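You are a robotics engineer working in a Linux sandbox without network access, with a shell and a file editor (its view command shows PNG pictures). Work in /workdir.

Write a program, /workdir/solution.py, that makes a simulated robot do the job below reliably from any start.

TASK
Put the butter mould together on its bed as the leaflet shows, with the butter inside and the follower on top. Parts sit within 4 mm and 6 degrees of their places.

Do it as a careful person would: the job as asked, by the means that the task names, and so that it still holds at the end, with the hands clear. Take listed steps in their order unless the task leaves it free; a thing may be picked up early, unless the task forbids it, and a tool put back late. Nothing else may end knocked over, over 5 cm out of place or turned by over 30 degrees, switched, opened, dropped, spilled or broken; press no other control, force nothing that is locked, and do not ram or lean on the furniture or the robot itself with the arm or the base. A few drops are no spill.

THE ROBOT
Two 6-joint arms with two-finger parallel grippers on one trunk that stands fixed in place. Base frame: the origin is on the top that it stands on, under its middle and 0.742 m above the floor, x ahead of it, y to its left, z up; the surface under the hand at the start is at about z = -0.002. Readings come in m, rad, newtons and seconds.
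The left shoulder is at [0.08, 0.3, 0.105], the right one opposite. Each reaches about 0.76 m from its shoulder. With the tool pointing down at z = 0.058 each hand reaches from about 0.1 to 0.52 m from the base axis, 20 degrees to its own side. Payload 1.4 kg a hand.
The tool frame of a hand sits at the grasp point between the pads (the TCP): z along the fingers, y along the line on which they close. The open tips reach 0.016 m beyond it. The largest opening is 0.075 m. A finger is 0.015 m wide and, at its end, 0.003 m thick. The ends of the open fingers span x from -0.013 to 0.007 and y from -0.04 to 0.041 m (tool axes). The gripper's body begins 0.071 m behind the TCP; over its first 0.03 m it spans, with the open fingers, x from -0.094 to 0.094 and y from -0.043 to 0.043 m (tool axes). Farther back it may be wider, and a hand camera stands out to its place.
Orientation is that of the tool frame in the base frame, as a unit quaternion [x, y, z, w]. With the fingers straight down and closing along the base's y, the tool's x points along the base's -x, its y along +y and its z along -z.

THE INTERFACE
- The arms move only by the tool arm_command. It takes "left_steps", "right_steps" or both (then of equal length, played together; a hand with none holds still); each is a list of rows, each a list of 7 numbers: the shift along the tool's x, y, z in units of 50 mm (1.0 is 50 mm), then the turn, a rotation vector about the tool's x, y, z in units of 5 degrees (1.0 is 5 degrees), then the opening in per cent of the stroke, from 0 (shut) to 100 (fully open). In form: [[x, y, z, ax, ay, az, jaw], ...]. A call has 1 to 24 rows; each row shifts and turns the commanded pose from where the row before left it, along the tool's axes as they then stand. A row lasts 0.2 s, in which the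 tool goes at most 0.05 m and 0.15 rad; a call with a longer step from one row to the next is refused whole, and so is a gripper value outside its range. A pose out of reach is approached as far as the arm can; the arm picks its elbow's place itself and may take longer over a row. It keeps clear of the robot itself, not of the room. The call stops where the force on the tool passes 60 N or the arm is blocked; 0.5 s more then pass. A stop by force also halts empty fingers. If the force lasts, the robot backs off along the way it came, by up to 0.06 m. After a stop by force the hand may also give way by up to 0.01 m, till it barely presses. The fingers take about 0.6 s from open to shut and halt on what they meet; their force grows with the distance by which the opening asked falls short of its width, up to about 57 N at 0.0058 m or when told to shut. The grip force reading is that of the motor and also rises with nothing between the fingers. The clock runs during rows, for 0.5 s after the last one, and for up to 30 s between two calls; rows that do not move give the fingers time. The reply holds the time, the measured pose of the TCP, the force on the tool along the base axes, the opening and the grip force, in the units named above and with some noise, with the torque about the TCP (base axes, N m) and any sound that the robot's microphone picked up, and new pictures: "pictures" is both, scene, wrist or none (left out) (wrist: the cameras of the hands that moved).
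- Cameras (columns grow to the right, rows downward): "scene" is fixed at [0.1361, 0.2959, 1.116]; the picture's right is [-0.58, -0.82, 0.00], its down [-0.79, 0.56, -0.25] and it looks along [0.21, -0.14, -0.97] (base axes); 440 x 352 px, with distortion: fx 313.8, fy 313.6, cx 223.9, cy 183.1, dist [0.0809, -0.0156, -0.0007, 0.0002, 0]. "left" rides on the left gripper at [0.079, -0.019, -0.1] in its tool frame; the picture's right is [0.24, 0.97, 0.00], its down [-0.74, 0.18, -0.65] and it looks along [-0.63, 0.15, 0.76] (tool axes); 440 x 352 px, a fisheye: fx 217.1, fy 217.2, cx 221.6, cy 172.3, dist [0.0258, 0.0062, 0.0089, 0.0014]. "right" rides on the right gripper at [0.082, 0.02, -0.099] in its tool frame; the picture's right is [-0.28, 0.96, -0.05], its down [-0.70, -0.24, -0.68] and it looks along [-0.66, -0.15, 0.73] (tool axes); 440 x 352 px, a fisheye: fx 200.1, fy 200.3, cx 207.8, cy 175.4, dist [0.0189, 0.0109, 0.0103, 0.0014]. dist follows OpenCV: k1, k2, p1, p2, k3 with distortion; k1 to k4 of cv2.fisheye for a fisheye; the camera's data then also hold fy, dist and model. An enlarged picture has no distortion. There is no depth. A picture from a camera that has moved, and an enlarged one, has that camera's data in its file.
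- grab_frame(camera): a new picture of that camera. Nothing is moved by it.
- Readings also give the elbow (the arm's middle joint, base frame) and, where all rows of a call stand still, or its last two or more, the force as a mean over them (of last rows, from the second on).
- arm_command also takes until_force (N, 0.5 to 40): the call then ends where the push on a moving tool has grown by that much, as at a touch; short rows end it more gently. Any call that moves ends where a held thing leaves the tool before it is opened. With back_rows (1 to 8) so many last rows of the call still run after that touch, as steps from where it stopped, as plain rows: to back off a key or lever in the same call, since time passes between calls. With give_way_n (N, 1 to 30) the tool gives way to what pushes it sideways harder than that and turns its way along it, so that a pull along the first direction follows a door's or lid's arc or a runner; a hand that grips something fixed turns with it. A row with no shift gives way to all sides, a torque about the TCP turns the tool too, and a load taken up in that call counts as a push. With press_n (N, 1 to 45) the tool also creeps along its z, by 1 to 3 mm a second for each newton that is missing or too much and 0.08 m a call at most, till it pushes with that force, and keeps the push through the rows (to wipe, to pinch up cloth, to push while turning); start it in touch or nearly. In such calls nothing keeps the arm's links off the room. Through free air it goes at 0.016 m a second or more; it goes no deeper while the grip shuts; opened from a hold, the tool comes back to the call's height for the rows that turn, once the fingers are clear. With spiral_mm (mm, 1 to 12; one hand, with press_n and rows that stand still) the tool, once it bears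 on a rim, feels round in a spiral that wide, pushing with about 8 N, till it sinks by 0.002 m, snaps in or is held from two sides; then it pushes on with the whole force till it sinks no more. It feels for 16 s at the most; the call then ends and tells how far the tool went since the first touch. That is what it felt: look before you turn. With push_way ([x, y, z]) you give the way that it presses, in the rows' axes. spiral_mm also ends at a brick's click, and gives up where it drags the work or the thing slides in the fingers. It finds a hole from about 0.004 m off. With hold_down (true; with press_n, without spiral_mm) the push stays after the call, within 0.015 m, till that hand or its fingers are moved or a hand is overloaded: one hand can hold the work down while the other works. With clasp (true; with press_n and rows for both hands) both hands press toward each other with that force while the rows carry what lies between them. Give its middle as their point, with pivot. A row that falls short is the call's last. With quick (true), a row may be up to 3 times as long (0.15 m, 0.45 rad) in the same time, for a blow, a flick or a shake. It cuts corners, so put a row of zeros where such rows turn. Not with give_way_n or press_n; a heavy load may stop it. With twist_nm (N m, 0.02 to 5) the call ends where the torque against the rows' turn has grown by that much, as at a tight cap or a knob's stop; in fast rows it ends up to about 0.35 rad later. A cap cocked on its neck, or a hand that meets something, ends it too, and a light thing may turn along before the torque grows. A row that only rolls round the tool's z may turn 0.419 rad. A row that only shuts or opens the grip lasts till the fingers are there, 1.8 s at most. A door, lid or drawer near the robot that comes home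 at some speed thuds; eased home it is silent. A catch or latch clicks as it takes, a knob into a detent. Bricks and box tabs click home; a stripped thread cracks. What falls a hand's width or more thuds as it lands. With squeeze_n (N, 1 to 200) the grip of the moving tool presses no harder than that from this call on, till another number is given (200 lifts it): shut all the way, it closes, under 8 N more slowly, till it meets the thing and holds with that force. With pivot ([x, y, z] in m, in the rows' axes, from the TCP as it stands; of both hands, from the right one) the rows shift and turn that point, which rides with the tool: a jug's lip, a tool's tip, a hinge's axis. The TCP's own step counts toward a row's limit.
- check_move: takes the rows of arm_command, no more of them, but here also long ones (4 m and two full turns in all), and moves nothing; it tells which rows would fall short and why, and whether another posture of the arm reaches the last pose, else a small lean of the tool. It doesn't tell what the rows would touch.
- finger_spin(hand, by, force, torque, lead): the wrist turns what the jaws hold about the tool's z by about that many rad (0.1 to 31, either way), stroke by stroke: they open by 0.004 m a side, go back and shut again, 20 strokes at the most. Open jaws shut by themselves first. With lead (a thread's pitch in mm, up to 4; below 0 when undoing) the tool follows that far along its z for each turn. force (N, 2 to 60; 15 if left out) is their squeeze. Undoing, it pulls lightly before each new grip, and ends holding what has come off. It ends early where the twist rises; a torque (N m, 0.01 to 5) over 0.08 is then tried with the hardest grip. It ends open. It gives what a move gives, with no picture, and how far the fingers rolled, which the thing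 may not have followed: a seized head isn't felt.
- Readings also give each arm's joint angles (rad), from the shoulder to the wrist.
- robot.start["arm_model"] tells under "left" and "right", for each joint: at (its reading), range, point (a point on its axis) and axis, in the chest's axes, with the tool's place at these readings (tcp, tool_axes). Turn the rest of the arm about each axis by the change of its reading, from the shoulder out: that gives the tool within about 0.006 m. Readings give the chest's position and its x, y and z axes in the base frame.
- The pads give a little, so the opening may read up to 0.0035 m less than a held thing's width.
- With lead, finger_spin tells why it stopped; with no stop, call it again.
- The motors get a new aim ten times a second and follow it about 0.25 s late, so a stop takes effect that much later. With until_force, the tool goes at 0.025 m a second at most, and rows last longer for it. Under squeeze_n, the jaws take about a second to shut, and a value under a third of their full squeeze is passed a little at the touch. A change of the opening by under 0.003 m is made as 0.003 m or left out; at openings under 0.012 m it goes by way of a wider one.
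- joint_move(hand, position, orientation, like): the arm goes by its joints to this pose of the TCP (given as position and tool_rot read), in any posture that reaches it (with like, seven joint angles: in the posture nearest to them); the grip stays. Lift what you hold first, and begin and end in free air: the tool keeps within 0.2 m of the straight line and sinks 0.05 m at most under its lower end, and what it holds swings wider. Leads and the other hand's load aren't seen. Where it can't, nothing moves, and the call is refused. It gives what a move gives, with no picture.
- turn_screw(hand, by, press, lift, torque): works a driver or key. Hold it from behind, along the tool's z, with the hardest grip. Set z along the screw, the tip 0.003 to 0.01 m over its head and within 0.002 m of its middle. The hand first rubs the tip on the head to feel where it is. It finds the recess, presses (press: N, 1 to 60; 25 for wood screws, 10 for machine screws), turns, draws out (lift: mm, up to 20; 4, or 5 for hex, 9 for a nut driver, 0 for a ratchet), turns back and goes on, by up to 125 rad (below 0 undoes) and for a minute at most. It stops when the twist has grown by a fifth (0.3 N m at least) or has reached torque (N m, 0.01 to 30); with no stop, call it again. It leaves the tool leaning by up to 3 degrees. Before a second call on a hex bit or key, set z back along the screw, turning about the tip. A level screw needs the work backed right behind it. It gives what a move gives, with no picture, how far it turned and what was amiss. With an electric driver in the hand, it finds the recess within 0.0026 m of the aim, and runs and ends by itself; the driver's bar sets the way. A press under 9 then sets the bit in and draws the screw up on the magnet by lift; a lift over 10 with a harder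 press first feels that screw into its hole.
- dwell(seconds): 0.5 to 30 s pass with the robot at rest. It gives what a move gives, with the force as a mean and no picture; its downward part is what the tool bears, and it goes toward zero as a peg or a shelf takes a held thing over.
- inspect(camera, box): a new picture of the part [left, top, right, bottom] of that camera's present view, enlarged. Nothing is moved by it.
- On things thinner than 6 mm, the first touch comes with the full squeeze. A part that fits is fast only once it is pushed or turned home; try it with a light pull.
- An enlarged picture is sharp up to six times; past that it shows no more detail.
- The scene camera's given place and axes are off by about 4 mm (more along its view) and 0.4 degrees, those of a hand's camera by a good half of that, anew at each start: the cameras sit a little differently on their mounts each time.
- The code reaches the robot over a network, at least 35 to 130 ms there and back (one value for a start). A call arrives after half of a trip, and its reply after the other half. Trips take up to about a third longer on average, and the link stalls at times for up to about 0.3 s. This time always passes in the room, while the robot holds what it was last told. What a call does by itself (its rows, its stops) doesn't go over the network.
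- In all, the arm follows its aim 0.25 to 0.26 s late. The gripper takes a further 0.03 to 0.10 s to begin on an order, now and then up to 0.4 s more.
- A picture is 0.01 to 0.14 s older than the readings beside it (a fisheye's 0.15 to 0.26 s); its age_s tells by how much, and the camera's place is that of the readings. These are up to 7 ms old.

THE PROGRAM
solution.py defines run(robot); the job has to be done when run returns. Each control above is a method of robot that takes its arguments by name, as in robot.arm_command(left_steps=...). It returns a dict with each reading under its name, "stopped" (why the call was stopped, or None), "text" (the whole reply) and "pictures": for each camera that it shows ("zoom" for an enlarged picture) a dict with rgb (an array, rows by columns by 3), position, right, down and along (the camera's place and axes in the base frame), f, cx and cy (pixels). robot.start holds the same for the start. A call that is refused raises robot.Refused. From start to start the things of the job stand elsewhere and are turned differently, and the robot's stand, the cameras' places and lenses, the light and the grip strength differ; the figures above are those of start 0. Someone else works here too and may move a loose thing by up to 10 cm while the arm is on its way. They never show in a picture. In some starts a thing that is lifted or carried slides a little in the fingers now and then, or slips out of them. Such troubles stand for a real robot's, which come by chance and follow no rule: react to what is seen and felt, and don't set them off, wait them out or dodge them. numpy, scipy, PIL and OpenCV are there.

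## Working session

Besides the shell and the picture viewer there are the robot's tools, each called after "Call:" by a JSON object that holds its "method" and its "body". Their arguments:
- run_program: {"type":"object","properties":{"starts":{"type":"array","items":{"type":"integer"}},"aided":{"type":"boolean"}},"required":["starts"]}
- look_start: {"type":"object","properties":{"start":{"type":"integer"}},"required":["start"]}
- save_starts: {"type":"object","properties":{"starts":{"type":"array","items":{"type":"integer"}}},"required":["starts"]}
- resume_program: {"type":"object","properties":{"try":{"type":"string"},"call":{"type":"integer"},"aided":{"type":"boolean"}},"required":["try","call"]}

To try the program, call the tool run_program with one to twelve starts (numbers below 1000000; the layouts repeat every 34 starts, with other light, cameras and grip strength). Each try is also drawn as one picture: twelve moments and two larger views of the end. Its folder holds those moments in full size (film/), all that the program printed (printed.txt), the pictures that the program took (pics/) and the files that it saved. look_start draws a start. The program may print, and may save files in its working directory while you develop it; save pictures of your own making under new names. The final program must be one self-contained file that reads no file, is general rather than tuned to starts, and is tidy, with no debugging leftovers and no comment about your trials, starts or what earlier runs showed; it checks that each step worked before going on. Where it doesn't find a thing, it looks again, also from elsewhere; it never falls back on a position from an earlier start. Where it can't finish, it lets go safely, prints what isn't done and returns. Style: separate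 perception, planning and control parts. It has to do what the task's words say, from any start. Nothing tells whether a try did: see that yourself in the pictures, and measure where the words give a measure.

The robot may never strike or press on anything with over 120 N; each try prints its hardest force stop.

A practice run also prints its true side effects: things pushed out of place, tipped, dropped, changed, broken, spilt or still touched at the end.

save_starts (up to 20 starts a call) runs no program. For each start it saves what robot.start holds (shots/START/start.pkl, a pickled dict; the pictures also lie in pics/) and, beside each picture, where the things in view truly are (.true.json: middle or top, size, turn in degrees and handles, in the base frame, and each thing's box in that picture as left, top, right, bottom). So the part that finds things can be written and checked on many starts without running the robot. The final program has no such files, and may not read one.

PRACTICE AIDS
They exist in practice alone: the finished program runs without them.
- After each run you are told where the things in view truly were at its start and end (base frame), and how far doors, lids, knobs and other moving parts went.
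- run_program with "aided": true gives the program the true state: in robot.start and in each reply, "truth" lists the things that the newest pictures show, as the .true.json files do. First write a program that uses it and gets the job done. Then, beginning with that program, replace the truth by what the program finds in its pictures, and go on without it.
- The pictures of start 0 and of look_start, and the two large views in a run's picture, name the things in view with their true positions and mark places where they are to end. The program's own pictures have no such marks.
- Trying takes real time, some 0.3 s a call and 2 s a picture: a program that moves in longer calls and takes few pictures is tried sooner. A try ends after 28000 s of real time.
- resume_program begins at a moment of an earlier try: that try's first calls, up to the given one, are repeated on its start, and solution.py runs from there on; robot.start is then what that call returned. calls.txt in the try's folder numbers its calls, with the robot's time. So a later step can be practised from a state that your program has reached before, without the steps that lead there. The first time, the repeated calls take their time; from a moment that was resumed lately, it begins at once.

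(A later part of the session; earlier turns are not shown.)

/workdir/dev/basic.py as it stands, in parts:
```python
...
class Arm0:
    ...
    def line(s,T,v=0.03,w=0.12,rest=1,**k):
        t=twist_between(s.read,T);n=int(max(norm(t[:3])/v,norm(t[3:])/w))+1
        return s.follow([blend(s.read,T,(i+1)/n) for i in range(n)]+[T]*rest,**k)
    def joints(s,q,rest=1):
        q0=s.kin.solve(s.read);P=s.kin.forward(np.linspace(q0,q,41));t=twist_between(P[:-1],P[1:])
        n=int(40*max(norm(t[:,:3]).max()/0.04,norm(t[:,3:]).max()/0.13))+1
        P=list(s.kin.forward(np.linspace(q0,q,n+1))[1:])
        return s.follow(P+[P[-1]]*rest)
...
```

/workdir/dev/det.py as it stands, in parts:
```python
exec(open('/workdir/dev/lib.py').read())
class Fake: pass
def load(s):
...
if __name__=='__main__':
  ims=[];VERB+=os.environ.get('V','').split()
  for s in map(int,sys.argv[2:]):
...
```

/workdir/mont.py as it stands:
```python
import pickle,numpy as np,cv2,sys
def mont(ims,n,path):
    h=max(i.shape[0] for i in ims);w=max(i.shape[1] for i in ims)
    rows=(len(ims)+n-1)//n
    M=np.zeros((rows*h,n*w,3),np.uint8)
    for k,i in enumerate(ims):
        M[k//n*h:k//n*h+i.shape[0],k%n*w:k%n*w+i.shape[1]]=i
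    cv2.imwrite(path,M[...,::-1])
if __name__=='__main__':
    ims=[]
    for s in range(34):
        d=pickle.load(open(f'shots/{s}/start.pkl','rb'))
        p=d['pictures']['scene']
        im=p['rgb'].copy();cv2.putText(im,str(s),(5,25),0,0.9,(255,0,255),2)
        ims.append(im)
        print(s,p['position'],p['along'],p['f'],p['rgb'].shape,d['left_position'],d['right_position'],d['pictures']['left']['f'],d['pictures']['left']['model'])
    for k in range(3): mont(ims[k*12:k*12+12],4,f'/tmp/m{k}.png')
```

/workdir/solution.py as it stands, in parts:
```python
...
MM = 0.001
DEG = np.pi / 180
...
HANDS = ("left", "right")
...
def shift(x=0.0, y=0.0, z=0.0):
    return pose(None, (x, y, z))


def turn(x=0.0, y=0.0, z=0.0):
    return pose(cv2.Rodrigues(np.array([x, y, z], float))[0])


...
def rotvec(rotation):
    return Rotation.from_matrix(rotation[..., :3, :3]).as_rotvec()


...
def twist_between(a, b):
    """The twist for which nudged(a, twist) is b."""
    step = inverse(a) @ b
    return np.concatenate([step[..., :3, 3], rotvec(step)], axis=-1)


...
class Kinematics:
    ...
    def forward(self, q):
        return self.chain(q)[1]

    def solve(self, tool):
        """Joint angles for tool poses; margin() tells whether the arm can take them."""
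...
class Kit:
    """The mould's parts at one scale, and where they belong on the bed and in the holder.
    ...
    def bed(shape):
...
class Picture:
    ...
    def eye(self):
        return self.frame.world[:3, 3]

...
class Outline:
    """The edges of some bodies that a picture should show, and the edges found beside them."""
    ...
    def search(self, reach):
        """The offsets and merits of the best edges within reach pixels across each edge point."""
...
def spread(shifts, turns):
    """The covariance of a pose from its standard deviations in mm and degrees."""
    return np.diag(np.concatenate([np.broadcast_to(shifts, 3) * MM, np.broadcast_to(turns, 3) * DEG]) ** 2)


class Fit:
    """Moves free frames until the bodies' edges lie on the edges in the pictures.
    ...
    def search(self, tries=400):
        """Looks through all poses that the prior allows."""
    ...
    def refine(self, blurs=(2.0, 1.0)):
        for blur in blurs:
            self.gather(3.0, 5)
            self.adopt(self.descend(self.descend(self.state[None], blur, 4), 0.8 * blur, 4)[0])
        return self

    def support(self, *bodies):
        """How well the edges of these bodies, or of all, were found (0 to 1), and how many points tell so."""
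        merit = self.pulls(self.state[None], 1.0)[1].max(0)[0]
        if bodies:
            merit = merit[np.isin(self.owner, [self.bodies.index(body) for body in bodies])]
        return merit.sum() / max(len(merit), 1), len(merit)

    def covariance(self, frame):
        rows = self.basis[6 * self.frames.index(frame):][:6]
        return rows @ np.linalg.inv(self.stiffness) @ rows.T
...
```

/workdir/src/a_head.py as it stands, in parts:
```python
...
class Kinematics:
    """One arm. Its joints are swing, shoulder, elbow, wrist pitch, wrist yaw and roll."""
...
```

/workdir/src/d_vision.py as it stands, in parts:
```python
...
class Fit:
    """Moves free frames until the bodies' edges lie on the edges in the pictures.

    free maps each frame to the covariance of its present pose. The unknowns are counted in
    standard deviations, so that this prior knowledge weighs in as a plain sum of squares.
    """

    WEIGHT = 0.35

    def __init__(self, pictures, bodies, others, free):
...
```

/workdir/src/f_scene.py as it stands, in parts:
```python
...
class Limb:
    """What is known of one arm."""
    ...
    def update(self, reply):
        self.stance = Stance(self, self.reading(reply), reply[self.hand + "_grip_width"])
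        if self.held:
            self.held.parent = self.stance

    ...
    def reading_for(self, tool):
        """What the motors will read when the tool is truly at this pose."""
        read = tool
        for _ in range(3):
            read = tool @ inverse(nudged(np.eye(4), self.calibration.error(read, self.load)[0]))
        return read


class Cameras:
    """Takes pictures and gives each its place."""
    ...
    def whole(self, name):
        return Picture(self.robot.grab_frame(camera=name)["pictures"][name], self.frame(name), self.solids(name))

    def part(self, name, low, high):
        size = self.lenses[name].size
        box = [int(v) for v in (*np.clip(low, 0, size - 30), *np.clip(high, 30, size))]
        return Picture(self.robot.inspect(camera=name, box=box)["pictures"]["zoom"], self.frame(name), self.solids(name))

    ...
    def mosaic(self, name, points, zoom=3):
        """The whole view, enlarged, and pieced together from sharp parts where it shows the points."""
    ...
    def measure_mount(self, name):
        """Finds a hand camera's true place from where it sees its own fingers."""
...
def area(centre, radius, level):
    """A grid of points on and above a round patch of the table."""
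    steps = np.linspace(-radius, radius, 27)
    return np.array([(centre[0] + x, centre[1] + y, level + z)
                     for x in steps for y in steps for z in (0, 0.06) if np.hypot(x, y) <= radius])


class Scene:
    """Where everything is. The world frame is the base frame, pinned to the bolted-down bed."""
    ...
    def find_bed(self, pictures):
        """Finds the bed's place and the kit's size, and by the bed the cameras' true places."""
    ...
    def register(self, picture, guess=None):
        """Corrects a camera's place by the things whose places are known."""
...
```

View /tmp/a.png

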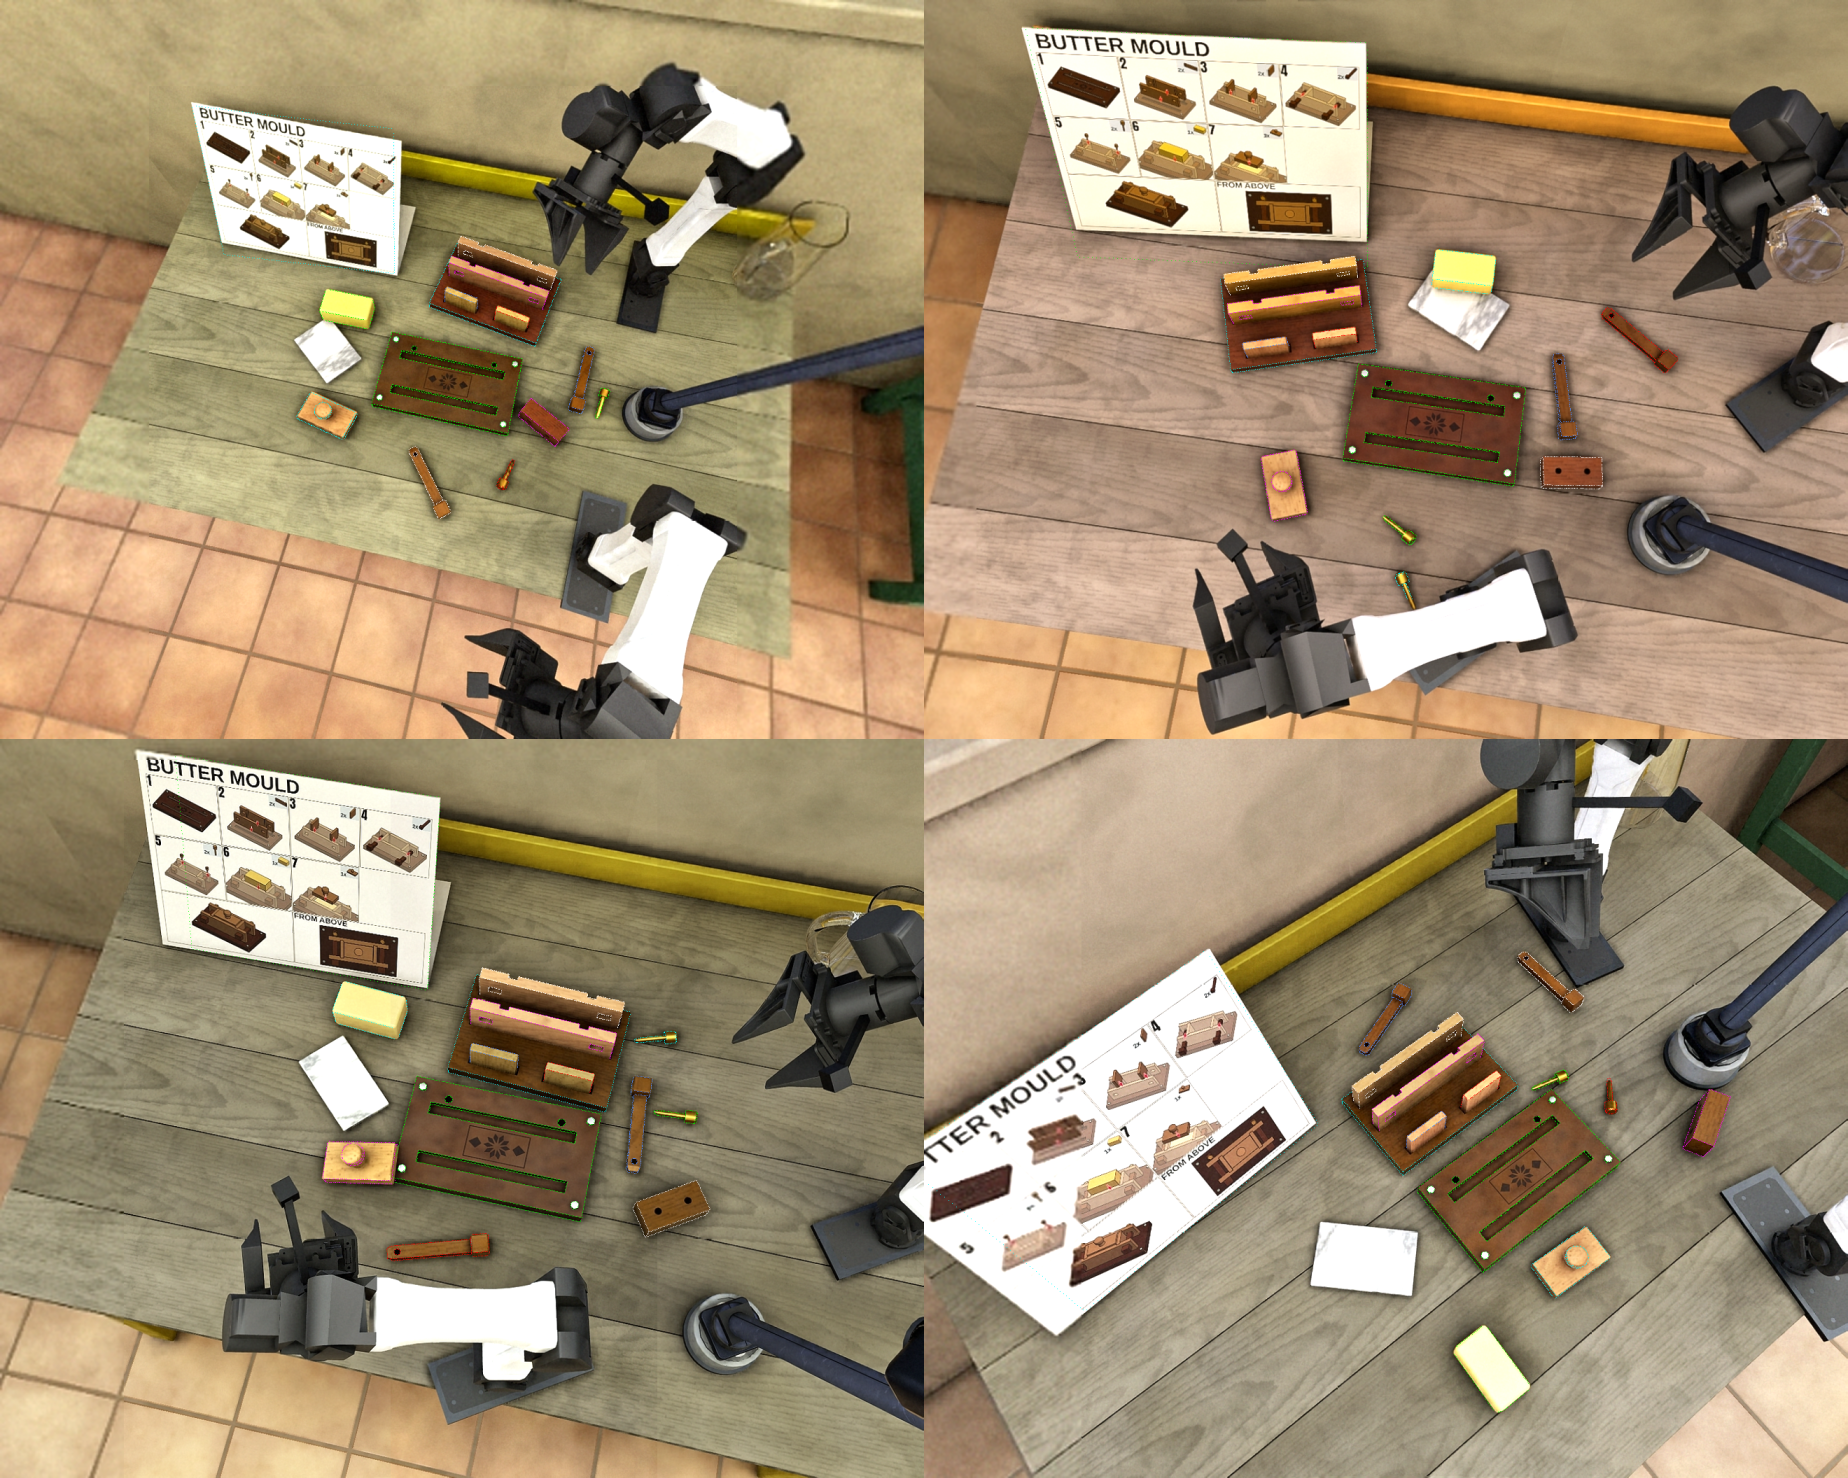

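```bash
cd /workdir && cat > dev/harness.py <<'EOF'

# ---------------- dev harness ----------------
import pickle, time, os, json, io, traceback, zlib
np.set_printoptions(precision=2,suppress=True,linewidth=200)
_KITS={}
class _P(pickle.Pickler):
    def persistent_id(s,o):
        if isinstance(o,type) and globals().get(o.__name__) is o and o.__name__ not in('Rotation','ConvexHull'): return ('cls',o.__name__)
        if isinstance(o,Rec): return ('robot',)
        if s.kit is not None:
            if o is s.kit: return ('kit',float(o.scale))
            if isinstance(o,Shape):
                for k,v in s.kit.shapes.items():
                    if v is o: return ('shape',float(s.kit.scale),k)
    def reducer_override(s,o):
        if isinstance(o,Picture):
            d={k:v for k,v in o.__dict__.items() if k!='smooth'}
            return (_PicMaker,(),d)
        return NotImplemented
class _PicMaker:
    def __setstate__(s,d):
        s.__dict__.update(d);s.smooth=cv2.GaussianBlur(s.rgb.astype(np.float32),(0,0),0.7);s.__class__=Picture
class _U(pickle.Unpickler):
    def persistent_load(s,p):
        if p[0]=='cls': return globals()[p[1]]
        if p[0]=='robot': return REC
        if p[1] not in _KITS: _KITS[p[1]]=Kit(p[1])
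        return _KITS[p[1]] if p[0]=='kit' else _KITS[p[1]].shapes[p[2]]
def save(path,o,kit=None):
    b=io.BytesIO();p=_P(b);p.kit=kit;p.dump(o);open(path,'wb').write(zlib.compress(b.getvalue(),1))
def restore(path):
    return _U(io.BytesIO(zlib.decompress(open(path,'rb').read()))).load()
class Rec:
    def __init__(s,robot,n=0):
        s.r=robot;s.start=robot.start;s.Refused=robot.Refused;s.n=n;s.t=robot.start.get('time',0);s.t0=time.time();s.log=open('log.txt','w',buffering=1);s.truth=robot.start.get('truth');s.k=0;s.wait=0
    def __getattr__(s,name):
        f=getattr(s.r,name)
        def call(**k):
            s.n+=1;t=time.time();r=f(**k);s.wait+=time.time()-t;s.t=r.get('time',s.t);s.last=r
            if r.get('truth'): s.truth=r['truth']
            if r.get('stopped'): debug('STOPPED',r['stopped'])
            for key in r:
                if 'sound' in key and r[key]: debug('SOUND',r[key])
            return r
        return call
REC=None;VERB=[];QUIET={'ev','seek','leaf','top'}
def fmt(x):
    if isinstance(x,(float,np.floating)): return '%.2f'%x
    if isinstance(x,np.ndarray) and x.shape==(4,4): return '<%s>'%' '.join('%.1f'%v for v in [*x[:3,3]/MM,*rotvec(x)/DEG])
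    if isinstance(x,(np.ndarray,tuple,list)): return '['+' '.join(fmt(v) for v in x)+']'
    return str(x)
def md(t): return np.asarray(t)/np.array([MM]*3+[DEG]*3)
def debug(tag,*a):
    if REC is None:
        if tag in VERB or 'all' in VERB: print(tag,*map(fmt,a))
    elif tag not in QUIET: print(REC.n,'%.0f'%(time.time()-REC.t0),tag,*map(fmt,a),file=REC.log)
def debug_save(tag,o,kit):
    if REC is not None: save('%s_%04d.pkl'%(tag,REC.n),o,kit)
EOF
cat > dev/lib.py <<'EOF'
import sys,glob,pickle,json,time,os
sys.path.insert(0,'/workdir')
for f in sorted(glob.glob('/workdir/src/*.py'))+['/workdir/dev/harness.py']: exec(compile(open(f).read(),f,'exec'))
from mont import mont
VERB+=os.environ.get('V','').split()
def draw(pic,bodies,others=(),k=2,gain=1.3,text=None):
    o=Outline(pic,bodies,others,2.0)
    im=cv2.resize(np.clip(pic.rgb*gain,0,255).astype(np.uint8),None,fx=k,fy=k,interpolation=cv2.INTER_CUBIC)
    cols=[(0,255,0),(0,255,255),(255,0,255),(255,255,255),(80,140,255),(255,0,0)]
    for p,i in zip(o.pixels,o.owner):
        x,y=np.rint((p+0.5)*k-0.5).astype(int); im[y,x]=cols[i%6]
        if k>1: im[y,x+1]=cols[i%6]
    if text: cv2.putText(im,text,(4,16),0,0.5,(255,255,0),1)
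    return im
EOF
sed -i "s/;VERB+=os.environ.get('V','').split()//" dev/det.py
cat > dev/e4.py <<'EOF'
def run(robot):
    global REC
    REC=robot=Rec(robot)
    limbs={h:Limb(h,robot.start) for h in HANDS};cams=Cameras(robot,limbs);S=Scene(cams)
    L=Arm0(robot,'left');R=Arm0(robot,'right');log=[]
    def upd(r):
        for l in limbs.values(): l.update(r)
    R.joints([.2,-0.1,1.3,1.45,0,0],rest=0);R.joints([0.45,-0.2,1.25,1.4,-0.55,1.5],rest=2)
    L.joints([0.5,-0.1,1.3,1.45,0,0],rest=0);upd(L.joints([1.2,-0.25,1.6,1.4,0.6,-1.85],rest=2))
    for h in HANDS: cams.measure_mount(h)
    pts=area(S.WORK_MIDDLE,S.WORK_RADIUS,0)
    P=[cams.mosaic(n,pts) for n in ('scene','left')]
    S.find_bed(P);debug('bed',S.bed.local,S.kit.scale)
    limb=limbs['left'];kin=limb.kin
    T=shift(*(S.bed.local[:3,3]+[0,0,0.05]))@turn(y=np.pi-.15)
    L.jaw=0
    L.joints([0.5,-0.1,1.3,1.45,0,0],rest=0)
    L.joints(kin.solve(limb.reading_for(shift(z=.06)@T)));upd(L.line(limb.reading_for(T)))
    def look():
        pics=[cams.part('left',(20,0),(230,180)),cams.part('left',(210,0),(420,180))]
        st=limb.stance
        f=Fit(pics,[S.bed],[],{st:st.doubt+spread(2,1)}).search().refine()
        return st.local,f.covariance(st),f.support(),pics
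    S.register(cams.whole('left'));upd(L.line(limb.reading_for(T)));S.register(cams.whole('left'))
    aim=L.read
    def step(new,tag,pic=False,rest=0,**k):
        nonlocal aim
        t=twist_between(aim,new);aim=new
        r=robot.arm_command(left_steps=[[float(x) for x in (*(t[:3]/0.05),*(t[3:]/(5*DEG)),0)]]+[[0]*7]*rest,**k);upd(r)
        log.append(dict(tag=tag,aim=aim,read=limb.stance.read,f=r['left_wrist_force'],tq=r['left_torque'],q=r['left_joint angles'],t=r['time'],text=r['text'],exp=limb.tool,true=look()[:3] if pic else None))
    for j in range(6):
        d=np.eye(6)[j]*[.002,.002,.002,.004,.004,.008][j]
        for i,s in enumerate([1]*6+[-1]*12+[1]*6):
            step(kin.forward(kin.solve(aim)+s*d),'j%d'%j,i%3==2)
    for i in range(9): step(shift(z=-.003)@aim,'down',i%3==2)
    for i in range(12): step(shift(z=-.002)@aim,'down',i%2==1)
    for i in range(3): step(aim,'hold',i==2)
    for i,s in enumerate([1]*5+[-1]*10+[1]*5): step(shift(y=.002*s)@aim,'lat',i%5==4)
    for i in range(14): step(shift(z=.002)@aim,'up',i%2==1)
    step(shift(z=-.03)@aim,'until',True,until_force=5)
    for i in range(2): step(aim,'hold')
    for i in range(7): step(shift(z=.002)@aim,'up')
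    step(aim,'press',True,rest=12,press_n=4)
    for i in range(2): step(aim,'hold')
    for i in range(7): step(shift(z=.002)@aim,'up')
    step(shift(z=.04)@aim,'up')
    save('e4.pkl',(log,S.bed.local,look()[3],S),S.kit)
EOF
cat src/*.py dev/harness.py dev/basic.py dev/e4.py > solution.py
```

```text
(no output)
```

Call:
{"method": "run_program", "body": {"starts": [112,121], "aided": true}}

```text
start 112: the program ran to its end; ended at 244 s after 396 calls; force stops 0; side effects: none; picture: runs/011_start112/film.png
truly, at the start (base frame, m): 
truly, at the end (base frame, m):

start 121: the program ran to its end; ended at 237 s after 396 calls; force stops 0; side effects: none; picture: runs/011_start121/film.png
truly, at the start (base frame, m): long mould side middle [0.576, 0.252, 0.028], turned -116.0 degrees; short mould end middle [0.547, 0.323, 0.024], turned 64.0 degrees; tie bar middle [0.245, 0.0, 0.004], turned -120.0 degrees; brass pin middle [0.222, 0.311, -0.001], turned -72.0 degrees; long mould side middle [0.618, 0.232, 0.028], turned -116.0 degrees; short mould end middle [0.502, 0.232, 0.024], turned 64.0 degrees; tie bar middle [0.253, -0.145, 0.004], turned -77.0 degrees; brass pin middle [0.143, 0.35, -0.001], turned 78.0 degrees; butter pat middle [0.481, 0.014, 0.022], turned 48.0 degrees; knobbed follower middle [0.366, 0.412, 0.017], turned -23.0 degrees; board holder middle [0.571, 0.255, 0.001], turned -116.0 degrees; buttermilk jug middle [0.231, -0.421, 0.098], turned 62.0 degrees; marble slab middle [0.448, 0.044, -0.004], turned -158.0 degrees; pin holder middle [0.147, 0.06, 0.007], turned -125.0 degrees; butter mould leaflet middle [0.829, 0.22, 0.134], turned -127.0 degrees
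truly, at the end (base frame, m): long mould side middle [0.576, 0.252, 0.028], turned -116.0 degrees; short mould end middle [0.547, 0.323, 0.024], turned 64.0 degrees; tie bar middle [0.245, 0.0, 0.004], turned -120.0 degrees; brass pin middle [0.222, 0.311, -0.001], turned -72.0 degrees; long mould side middle [0.618, 0.232, 0.028], turned -116.0 degrees; short mould end middle [0.502, 0.232, 0.024], turned 64.0 degrees; tie bar middle [0.253, -0.145, 0.004], turned -77.0 degrees; brass pin middle [0.143, 0.35, -0.001], turned 78.0 degrees; butter pat middle [0.481, 0.014, 0.022], turned 48.0 degrees; knobbed follower middle [0.366, 0.412, 0.017], turned -23.0 degrees; marble slab middle [0.448, 0.044, -0.004], turned -158.0 degrees; pin holder middle [0.147, 0.06, 0.007], turned -125.0 degrees; board holder middle [0.571, 0.255, 0.001], turned -116.0 degrees
```

```bash
cd /workdir && cat > dev/a4.py <<'EOF'
exec(open('/workdir/dev/lib.py').read())
log,bed,pics,S=restore('runs/011_start%s/e4.pkl'%sys.argv[1]);kin=Kinematics('left')
for j in range(6):
    L=[l for l in log if l['tag']=='j%d'%j];q=np.array([kin.solve(l['read']) for l in L])
    print(j,' '.join('%.0f'%v for v in (q[:,j]-q[0,j])*1000),'| others',np.ptp(q,axis=0)*1000)
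T=[l for l in log if l['true'] and l['tag'][0]=='j']
E=np.array([md(twist_between(l['read'],l['true'][0])) for l in T]);print('err mean',E.mean(0),'std',E.std(0),'fit sd',md(np.sqrt(np.diag(T[0]['true'][1]))),T[0]['true'][2])
for j in range(6): print(j,E[8*j:8*j+8].std(0), ' '.join('%.1f'%((kin.solve(l['true'][0])-kin.solve(l['read']))[j]*1000) for l in T[8*j:8*j+8]))
if len(sys.argv)>2:
  for l in log:
    if l['tag'][0]!='j': print(l['tag'],'%.1f'%l['t'],fmt((l['aim']-bed)[:3,3]/MM),fmt((l['read']-bed)[:3,3]/MM),l['f'],fmt(md(twist_between(l['read'],l['true'][0]))-E.mean(0)) if l['true'] else '')
  print([l['text'] for l in log if l['tag']=='press'][0])
EOF
python dev/a4.py 121 1; python dev/a4.py 112; cat runs/011_start121/log.txt
```

```text
0 0 0 5 5 5 10 9 6 4 4 4 3 -0 -1 -2 -3 -9 -9 -9 -7 -7 -5 -4 -3 | others [18.92  2.37  3.56  6.44  3.22  6.06]
1 0 0 0 6 6 6 6 6 7 5 4 4 -0 -1 -6 -6 -6 -11 -11 -11 -9 -9 -9 -5 | others [ 4.21 17.7   4.58  5.49  3.82  5.48]
2 0 1 4 2 4 7 7 7 7 7 7 5 -1 -6 -4 -6 -8 -9 -9 -7 -6 -5 1 3 | others [ 4.32  5.55 16.73  8.74  3.31  2.89]
3 0 6 15 13 19 23 23 23 19 19 14 12 7 4 -0 -2 -7 -14 -14 -13 -13 -7 -5 4 | others [ 3.54  4.94  6.39 37.13  4.79  6.23]
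4 0 -0 4 10 8 13 14 11 13 6 6 3 -1 -0 -12 -16 -16 -25 -24 -24 -17 -17 -15 -11 | others [ 4.4   2.33  2.82  5.5  38.52  6.18]
5 0 14 21 26 34 43 42 34 28 18 11 0 -2 -14 -18 -29 -33 -45 -45 -38 -33 -21 -17 -10 | others [ 4.21  2.52  1.89  2.99  5.52 87.98]
err mean [-0.58 -6.7  -3.9  -0.09 -1.96  2.86] std [0.26 0.39 0.15 0.09 0.06 0.1 ] fit sd [0.18 0.11 0.13 0.09 0.14 0.04] (np.float32(0.6353576), 868)
0 [0.33 0.52 0.08 0.05 0.04 0.13] -37.4 -37.1 -31.3 -32.1 -32.4 -31.8 -33.7 -36.8
1 [0.15 0.16 0.19 0.13 0.04 0.06] -16.2 -18.3 -17.2 -16.5 -11.3 -14.8 -16.1 -15.9
2 [0.1  0.4  0.08 0.12 0.07 0.15] 5.6 1.9 1.9 1.1 -3.2 0.5 -2.1 -1.5
3 [0.14 0.23 0.15 0.09 0.05 0.05] -14.7 -13.1 -13.8 -12.7 -11.2 -10.4 -11.7 -13.0
4 [0.28 0.29 0.16 0.07 0.07 0.04] -19.9 -21.4 -21.2 -19.3 -17.5 -18.1 -21.6 -20.7
5 [0.2  0.23 0.18 0.06 0.05 0.06] 14.5 16.2 17.9 18.2 16.3 16.7 15.6 16.4
down 162.3 [-0.05 5.40 38.69] [0.05 4.80 41.49] [-0.4, 0.5, 0.0] 
down 163.2 [-0.05 5.40 35.69] [-0.45 5.20 38.59] [-0.9, 0.0, 1.2] 
down 164.0 [-0.05 5.40 32.69] [-0.35 5.60 35.79] [1.8, -0.9, 0.6] [-0.00 0.11 0.03 0.12 -0.01 -0.08]
down 165.1 [-0.05 5.40 29.69] [0.15 5.60 33.29] [0.2, 0.0, -0.1] 
down 165.9 [-0.05 5.40 26.69] [0.05 5.80 30.59] [-0.1, 0.1, -0.3] 
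down 166.8 [-0.05 5.40 23.69] [0.35 5.40 27.59] [0.2, -0.2, 0.3] [0.10 0.05 -0.15 0.03 0.06 0.01]
down 167.9 [-0.05 5.40 20.69] [-0.35 5.10 24.49] [-1.1, 0.8, -0.3] 
down 168.7 [-0.05 5.40 17.69] [0.65 5.50 20.79] [0.5, -0.1, 0.0] 
down 169.6 [-0.05 5.40 14.69] [0.95 5.00 18.59] [-0.1, 0.9, 1.1] [0.08 0.34 -0.32 0.09 0.05 -0.13]
down 170.7 [-0.05 5.40 12.69] [0.95 5.10 16.09] [0.3, 0.8, 0.1] 
down 171.5 [-0.05 5.40 10.69] [0.75 5.00 14.69] [-0.7, -0.6, 0.7] [-0.02 0.20 -0.28 -0.03 -0.07 0.05]
down 172.7 [-0.05 5.40 8.69] [0.55 5.40 12.99] [-1.2, -0.1, 3.0] 
down 173.5 [-0.05 5.40 6.69] [0.55 5.30 12.99] [0.8, -0.9, 2.7] [0.10 0.08 -0.51 -0.01 -0.07 0.04]
down 174.7 [-0.05 5.40 4.69] [0.55 5.30 12.89] [-0.3, 0.5, 4.9] 
down 175.5 [-0.05 5.40 2.69] [0.65 5.30 12.89] [-0.6, 0.6, 8.2] [0.20 0.07 -0.62 -0.02 -0.07 0.05]
down 176.6 [-0.05 5.40 0.69] [0.35 4.80 12.69] [0.2, 0.7, 9.4] 
down 177.4 [-0.05 5.40 -1.31] [0.65 5.30 12.49] [-1.0, 1.6, 11.1] [0.16 0.07 -1.00 -0.11 -0.02 0.05]
down 178.6 [-0.05 5.40 -3.31] [0.45 5.00 12.49] [-0.8, 1.1, 12.4] 
down 179.4 [-0.05 5.40 -5.31] [0.45 5.00 12.49] [-0.6, 1.0, 12.1] [-0.05 0.36 -0.96 -0.10 -0.04 -0.06]
down 180.5 [-0.05 5.40 -7.31] [0.35 5.10 12.39] [-0.3, 0.2, 14.7] 
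down 181.3 [-0.05 5.40 -9.31] [0.75 5.30 12.29] [-1.3, 1.3, 16.5] [0.32 0.13 -1.22 0.08 -0.14 0.04]
hold 182.5 [-0.05 5.40 -9.31] [0.65 5.20 12.29] [-1.0, 1.4, 15.2] 
hold 183.3 [-0.05 5.40 -9.31] [0.65 5.20 12.29] [0.2, 0.6, 15.8] 
hold 184.1 [-0.05 5.40 -9.31] [0.65 5.20 12.29] [-1.0, 1.5, 15.7] [0.21 0.22 -1.22 0.07 -0.14 0.05]
lat 185.3 [-0.05 7.40 -9.31] [0.85 5.80 12.29] [0.0, 0.4, 14.8] 
lat 186.1 [-0.05 9.40 -9.31] [0.95 6.10 12.49] [-1.5, -0.6, 12.1] 
lat 186.9 [-0.05 11.40 -9.31] [1.05 6.50 12.59] [-1.0, -1.2, 14.4] 
lat 187.7 [-0.05 13.40 -9.31] [0.95 6.60 12.39] [-1.1, -0.9, 13.7] 
lat 188.6 [-0.05 15.40 -9.31] [0.95 6.80 12.49] [-1.6, -1.2, 10.9] [0.65 -0.89 -0.90 0.11 0.04 0.19]
lat 189.7 [-0.05 13.40 -9.31] [0.95 6.60 12.39] [-1.8, 0.2, 15.0] 
lat 190.5 [-0.05 11.40 -9.31] [0.55 5.90 12.59] [-2.4, 0.5, 15.2] 
lat 191.3 [-0.05 9.40 -9.31] [0.15 5.30 12.49] [-2.2, 0.8, 16.5] 
lat 192.2 [-0.05 7.40 -9.31] [0.15 5.30 12.49] [-2.6, 1.7, 15.1] 
lat 193.0 [-0.05 5.40 -9.31] [0.05 4.90 12.49] [-1.9, 1.3, 16.1] [-0.34 0.74 -0.91 0.10 -0.11 -0.07]
lat 194.1 [-0.05 3.40 -9.31] [0.05 4.60 12.49] [-1.9, 2.0, 16.6] 
lat 194.9 [-0.05 1.40 -9.31] [-0.05 4.30 12.49] [-1.1, 1.7, 15.2] 
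lat 195.7 [-0.05 -0.60 -9.31] [-0.05 3.80 12.69] [-1.7, 2.8, 17.1] 
lat 196.6 [-0.05 -2.60 -9.31] [-0.05 3.50 12.69] [-1.5, 2.3, 16.3] 
lat 197.4 [-0.05 -4.60 -9.31] [-0.45 3.20 12.39] [-1.4, 3.4, 15.6] [-0.91 1.84 -1.12 -0.18 -0.17 -0.10]
lat 198.5 [-0.05 -2.60 -9.31] [-0.35 3.40 12.39] [-1.0, 2.1, 15.7] 
lat 199.3 [-0.05 -0.60 -9.31] [0.15 3.90 12.39] [0.0, 1.9, 16.1] 
lat 200.1 [-0.05 1.40 -9.31] [0.25 4.00 12.29] [-0.8, 0.5, 13.8] 
lat 200.9 [-0.05 3.40 -9.31] [0.45 4.60 12.49] [-1.4, 0.3, 12.6] 
lat 201.8 [-0.05 5.40 -9.31] [0.65 5.10 12.59] [-1.2, 0.5, 11.6] [0.27 0.24 -0.95 -0.08 -0.12 0.07]
up 202.9 [-0.05 5.40 -7.31] [0.75 5.50 12.59] [-1.2, -0.7, 13.0] 
up 203.8 [-0.05 5.40 -5.31] [0.75 5.60 12.69] [-0.9, 0.9, 12.6] [0.40 -0.19 -0.83 -0.06 -0.13 0.06]
up 204.9 [-0.05 5.40 -3.31] [0.65 5.50 12.69] [-1.4, 1.4, 10.6] 
up 205.7 [-0.05 5.40 -1.31] [0.65 5.50 12.79] [-0.2, 0.6, 9.5] [0.31 -0.10 -0.71 -0.06 -0.12 0.05]
up 206.9 [-0.05 5.40 0.69] [0.65 5.50 12.89] [-0.7, 0.5, 8.0] 
up 207.7 [-0.05 5.40 2.69] [0.65 5.50 12.99] [0.2, 0.9, 5.6] [0.33 -0.10 -0.52 -0.06 -0.12 0.06]
up 208.9 [-0.05 5.40 4.69] [0.45 5.00 13.09] [0.0, 0.3, 4.4] 
up 209.7 [-0.05 5.40 6.69] [0.05 4.70 13.29] [0.6, 1.4, 1.7] [-0.29 0.66 -0.16 -0.10 -0.06 -0.06]
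up 210.8 [-0.05 5.40 8.69] [0.25 5.10 12.99] [-1.3, 0.4, 1.5] 
up 211.6 [-0.05 5.40 10.69] [0.85 5.00 14.49] [-1.4, 1.1, -0.2] [0.13 0.17 -0.19 -0.10 -0.07 0.17]
up 213.0 [-0.05 5.40 12.69] [0.95 4.50 16.09] [-1.3, -0.1, 0.1] 
up 213.8 [-0.05 5.40 14.69] [0.35 5.10 16.99] [-0.1, 0.0, -0.4] [-0.20 0.11 -0.21 -0.10 -0.14 0.02]
up 215.0 [-0.05 5.40 16.69] [-0.05 5.00 18.59] [-1.1, -0.2, 0.0] 
up 215.8 [-0.05 5.40 18.69] [-0.45 5.40 19.19] [-1.8, 0.6, -0.8] [0.09 0.04 0.10 -0.12 -0.01 0.12]
until 217.5 [-0.05 5.40 -11.31] [-0.15 5.20 13.49] [-1.0, -0.3, 0.5] [0.11 0.29 -0.15 -0.09 -0.02 0.06]
hold 218.7 [-0.05 5.40 -11.31] [-0.15 5.20 13.49] [-0.7, 0.0, -0.3] 
hold 219.5 [-0.05 5.40 -11.31] [-0.15 5.20 13.49] [-0.9, 0.2, -0.5] 
up 220.3 [-0.05 5.40 -9.31] [0.05 5.70 13.79] [-0.7, -0.8, -0.4] 
up 221.1 [-0.05 5.40 -7.31] [-1.05 5.80 14.09] [-0.7, 0.3, -0.4] 
up 221.9 [-0.05 5.40 -5.31] [-1.65 5.60 15.59] [1.0, -0.2, -0.9] 
up 222.7 [-0.05 5.40 -3.31] [-0.85 5.20 18.29] [0.1, 0.6, -0.1] 
up 223.6 [-0.05 5.40 -1.31] [-0.85 5.50 20.29] [-0.7, -0.2, 0.3] 
up 224.4 [-0.05 5.40 0.69] [-0.45 5.40 22.99] [0.1, 0.7, -0.9] 
up 225.2 [-0.05 5.40 2.69] [-0.75 5.70 24.39] [0.4, 0.9, -0.6] 
press 228.4 [-0.05 5.40 2.69] [2.55 4.80 13.19] [-0.1, 0.2, 4.2] [0.28 -0.41 -0.34 -0.06 -0.06 0.09]
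hold 229.6 [-0.05 5.40 2.69] [2.55 4.80 13.19] [0.1, 0.8, 3.9] 
hold 230.4 [-0.05 5.40 2.69] [2.55 4.80 13.19] [-0.3, 0.5, 5.0] 
up 231.2 [-0.05 5.40 4.69] [2.45 4.60 13.29] [0.6, 0.5, 5.2] 
up 232.0 [-0.05 5.40 6.69] [2.45 4.70 13.39] [0.5, -0.2, 3.4] 
up 232.8 [-0.05 5.40 8.69] [2.55 5.00 13.39] [-0.1, -0.5, 1.4] 
up 233.6 [-0.05 5.40 10.69] [1.85 4.80 13.79] [-0.2, 0.5, -0.6] 
up 234.4 [-0.05 5.40 12.69] [1.55 5.10 14.69] [-0.4, -0.5, -0.5] 
up 235.3 [-0.05 5.40 14.69] [1.95 5.50 15.89] [-0.3, 0.2, -0.7] 
up 236.1 [-0.05 5.40 16.69] [1.55 5.00 17.39] [-0.3, -0.1, 0.8] 
up 236.9 [-0.05 5.40 56.69] [3.15 5.00 57.79] [-0.1, 0.2, -1.5] 
time: 228.4
left_position: [0.318, 0.1823, 0.0289]
left_tool_rot: [-0.025, 0.998, 0.003, 0.056]
left_wrist_force: [-0.1, 0.2, 4.2]
left_mean force: [-0.14, 0.15, 2.94]
left_torque: [0.0, 0.0, -0.02]
left_grip_width: 0.0
left_finger_force: 43.6
left_joint angles: [0.393, 0.169, 0.0, 2.018, 0.855, 1.621, 0.44]
left_elbow: [0.1203, 0.275, 0.365]
right_position: [0.2519, -0.0704, 0.3823]
right_tool_rot: [0.373, 0.832, 0.409, -0.031]
right_wrist_force: [-0.7, -0.3, 1.2]
right_mean force: [0.13, -0.03, 0.16]
right_torque: [0.0, 0.02, 0.01]
right_grip_width: 0.0749
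right_finger_force: 0.1
right_joint angles: [0.445, -0.195, 0.0, 1.264, 1.398, 1.018, 1.487]
right_elbow: [0.032, -0.3131, 0.3639]
left joints allow a turn about the tool's z of: [2.618, -1.571]
chest position: [-0.0001, 0.0001, 0.105]
chest axes: [[1.0, 0.0, 0.0], [0.0, 1.0, 0.0], [0.0, 0.0, 1.0]]
0 0 4 4 6 6 10 10 6 7 8 6 5 2 -1 -4 -4 -7 -7 -7 -6 -3 -3 -2 -2 | others [17.36 14.21 13.62 11.56  2.16  6.3 ]
1 0 0 -0 1 6 6 6 6 5 5 1 1 1 1 3 1 1 -9 -9 -8 -10 -7 -7 -7 | others [ 0.97 16.42  6.21  6.05  1.82  2.17]
2 0 3 5 8 9 14 9 8 10 10 7 -1 -1 -2 -2 -6 -11 -15 -15 -13 -7 -7 -5 -5 | others [ 2.82  7.54 28.74  6.67  3.32  4.35]
3 0 0 8 8 14 17 16 17 10 11 5 2 -1 -5 -7 -12 -16 -18 -18 -19 -20 -13 -13 -7 | others [ 1.7   2.52  4.36 36.56  3.51  2.86]
4 0 -0 4 6 13 17 17 15 15 10 4 7 2 -2 -9 -9 -19 -18 -18 -16 -16 -10 -10 -8 | others [ 4.16  3.14  4.71  5.32 35.77  5.27]
5 0 8 16 27 30 42 41 37 23 18 9 1 -8 -14 -23 -33 -38 -49 -46 -42 -33 -23 -18 -6 | others [ 5.03  2.6   5.32  3.99  7.41 91.21]
err mean [  0.06 -10.16  -5.8    0.43  -1.23   0.96] std [0.21 0.49 0.2  0.07 0.07 0.11] fit sd [0.18 0.16 0.15 0.08 0.14 0.05] (np.float32(0.54194987), 821)
0 [0.23 0.75 0.14 0.07 0.04 0.13] -32.4 -31.6 -28.6 -27.4 -26.7 -27.9 -31.7 -32.1
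1 [0.09 0.09 0.16 0.04 0.04 0.01] -15.2 -17.1 -16.0 -14.3 -15.6 -14.9 -13.9 -14.7
2 [0.16 0.19 0.18 0.05 0.12 0.09] -4.0 -6.2 -6.3 -9.8 -5.5 -3.8 -4.4 -2.5
3 [0.11 0.13 0.13 0.04 0.05 0.06] -0.7 -1.8 -0.7 -1.5 1.9 -1.3 -0.9 -0.3
4 [0.16 0.32 0.31 0.07 0.06 0.08] -4.5 -6.3 -4.0 -3.0 -2.9 -1.7 -3.5 -3.3
5 [0.33 0.35 0.1  0.09 0.03 0.11] -14.0 -16.2 -11.4 -10.0 -12.3 -12.1 -13.5 -17.5
23 20 bed <315.5 177.5 15.7 -0.0 -0.0 -133.1> 0.92
370 262 STOPPED stopped in row 1 (left hand): the force on the tool changed by as much as was asked; the commanded pose now lies on the row's line, as far along as the tool got
```

```bash
cd /workdir
cat > /tmp/j.py <<'EOF'
exec(open('/workdir/dev/lib.py').read())
for s in range(34):
    T={}
    for f in glob.glob(f'shots/{s}/pics/*.true.json')+glob.glob(f'shots/{s}/*.true.json'):
        d=json.load(open(f));d=d if isinstance(d,list) else d.get('things',d)
        for t in d: T[t['name'],tuple(t.get('centre',t.get('middle',())))]=t
    if s==0: print(list(T.values())[-1])
    g=lambda n:[t for t in T.values() if t['name']==n]
    if not T: continue
    P=[t['centre'][:2] for t in T.values() if 'jug' not in t['name'] and 'leaf' not in t['name']]+[(.06,.3),(.06,-.3),(0,0)]
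    H=ConvexHull(P).equations;o=[s]
    for j in g('buttermilk jug'): o+=['jug',fmt(j['centre'][:2]),'out %.2f'%(H[:,:2]@j['centre'][:2]+H[:,2]).max()]
    for l in g('butter mould leaflet'):
        a=l.get('yaw',l.get('turn',l.get('yaw_deg',0)))*DEG;n=np.array([-np.sin(a),np.cos(a)]);b=n@l['centre'][:2]+.096
        o+=['yaw %.0f foot %.2f things %.2f'%(a/DEG,b-n@(.06,-.3),b-(np.array(P[:-3])@n).max())]
    print(*o)
EOF
python /tmp/j.py
```

```text
{'name': 'pin holder', 'centre': [0.157, 0.131, 0.019], 'size': [0.089, 0.043, 0.032], 'yaw': -155.0, 'tilt': 90, 'foot_top_z': [-0.002, 0.041]}
0 jug [0.30 -0.43] out 0.25
1 jug [0.59 -0.37] out 0.28 yaw -108 foot 0.47 things 0.06
2 yaw -176 foot 0.10 things 0.13
3 jug [0.54 -0.43] out 0.20 yaw -99 foot 0.64 things 0.25
4 jug [0.19 -0.48] out 0.22
5 jug [0.71 -0.50] out 0.35 yaw -93 foot 0.63 things 0.16
6 jug [0.38 -0.50] out 0.32 yaw -128 foot 0.34 things 0.10
7 jug [0.67 -0.55] out 0.35 yaw -93 foot 0.64 things 0.15
8 jug [0.29 -0.53] out 0.30 yaw -126 foot 0.28 things 0.09
9 jug [0.22 -0.46] out 0.22
11 jug [0.41 -0.43] out 0.31 yaw -117 foot 0.43 things 0.19
12 jug [0.18 -0.48] out 0.21
13 jug [0.39 -0.43] out 0.30 yaw -128 foot 0.28 things 0.10
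14 jug [0.18 -0.42] out 0.16 yaw -143 foot 0.08 things 0.02
15 yaw -172 foot 0.15 things 0.18
16 jug [0.60 -0.64] out 0.26 yaw -97 foot 0.63 things 0.18
17 yaw -167 foot 0.15 things 0.09
18 jug [0.30 -0.46] out 0.26 yaw -117 foot 0.49 things 0.24
19 jug [0.23 -0.42] out 0.20 yaw -127 foot 0.40 things 0.25
20 jug [0.58 -0.64] out 0.32 yaw -104 foot 0.53 things 0.05
21 jug [0.55 -0.36] out 0.28
22 jug [0.34 -0.41] out 0.26
24 yaw -87 foot 0.65 things 0.09
25 jug [0.34 -0.51] out 0.30 yaw -115 foot 0.51 things 0.25
26 jug [0.26 -0.46] out 0.25
27 jug [0.15 -0.47] out 0.20
28 jug [0.13 -0.48] out 0.19
29 yaw -163 foot 0.20 things 0.13
30 yaw 161 foot -0.03 things 0.08
31 jug [0.17 -0.42] out 0.16
```

```bash
cd /workdir && cat > /tmp/j.py <<'EOF'
exec(open('/workdir/dev/lib.py').read())
ims=[]
for s in (30,14,31,28,10,23,32,33,20,24,21,1):
    im=pickle.load(open(f'shots/{s}/start.pkl','rb'))['pictures']['scene']['rgb'].copy();cv2.putText(im,str(s),(5,25),0,0.9,(255,0,255),2);ims.append(im)
mont(ims,4,'/tmp/a.png')
EOF
python /tmp/j.py
```

```text
(no output)
```

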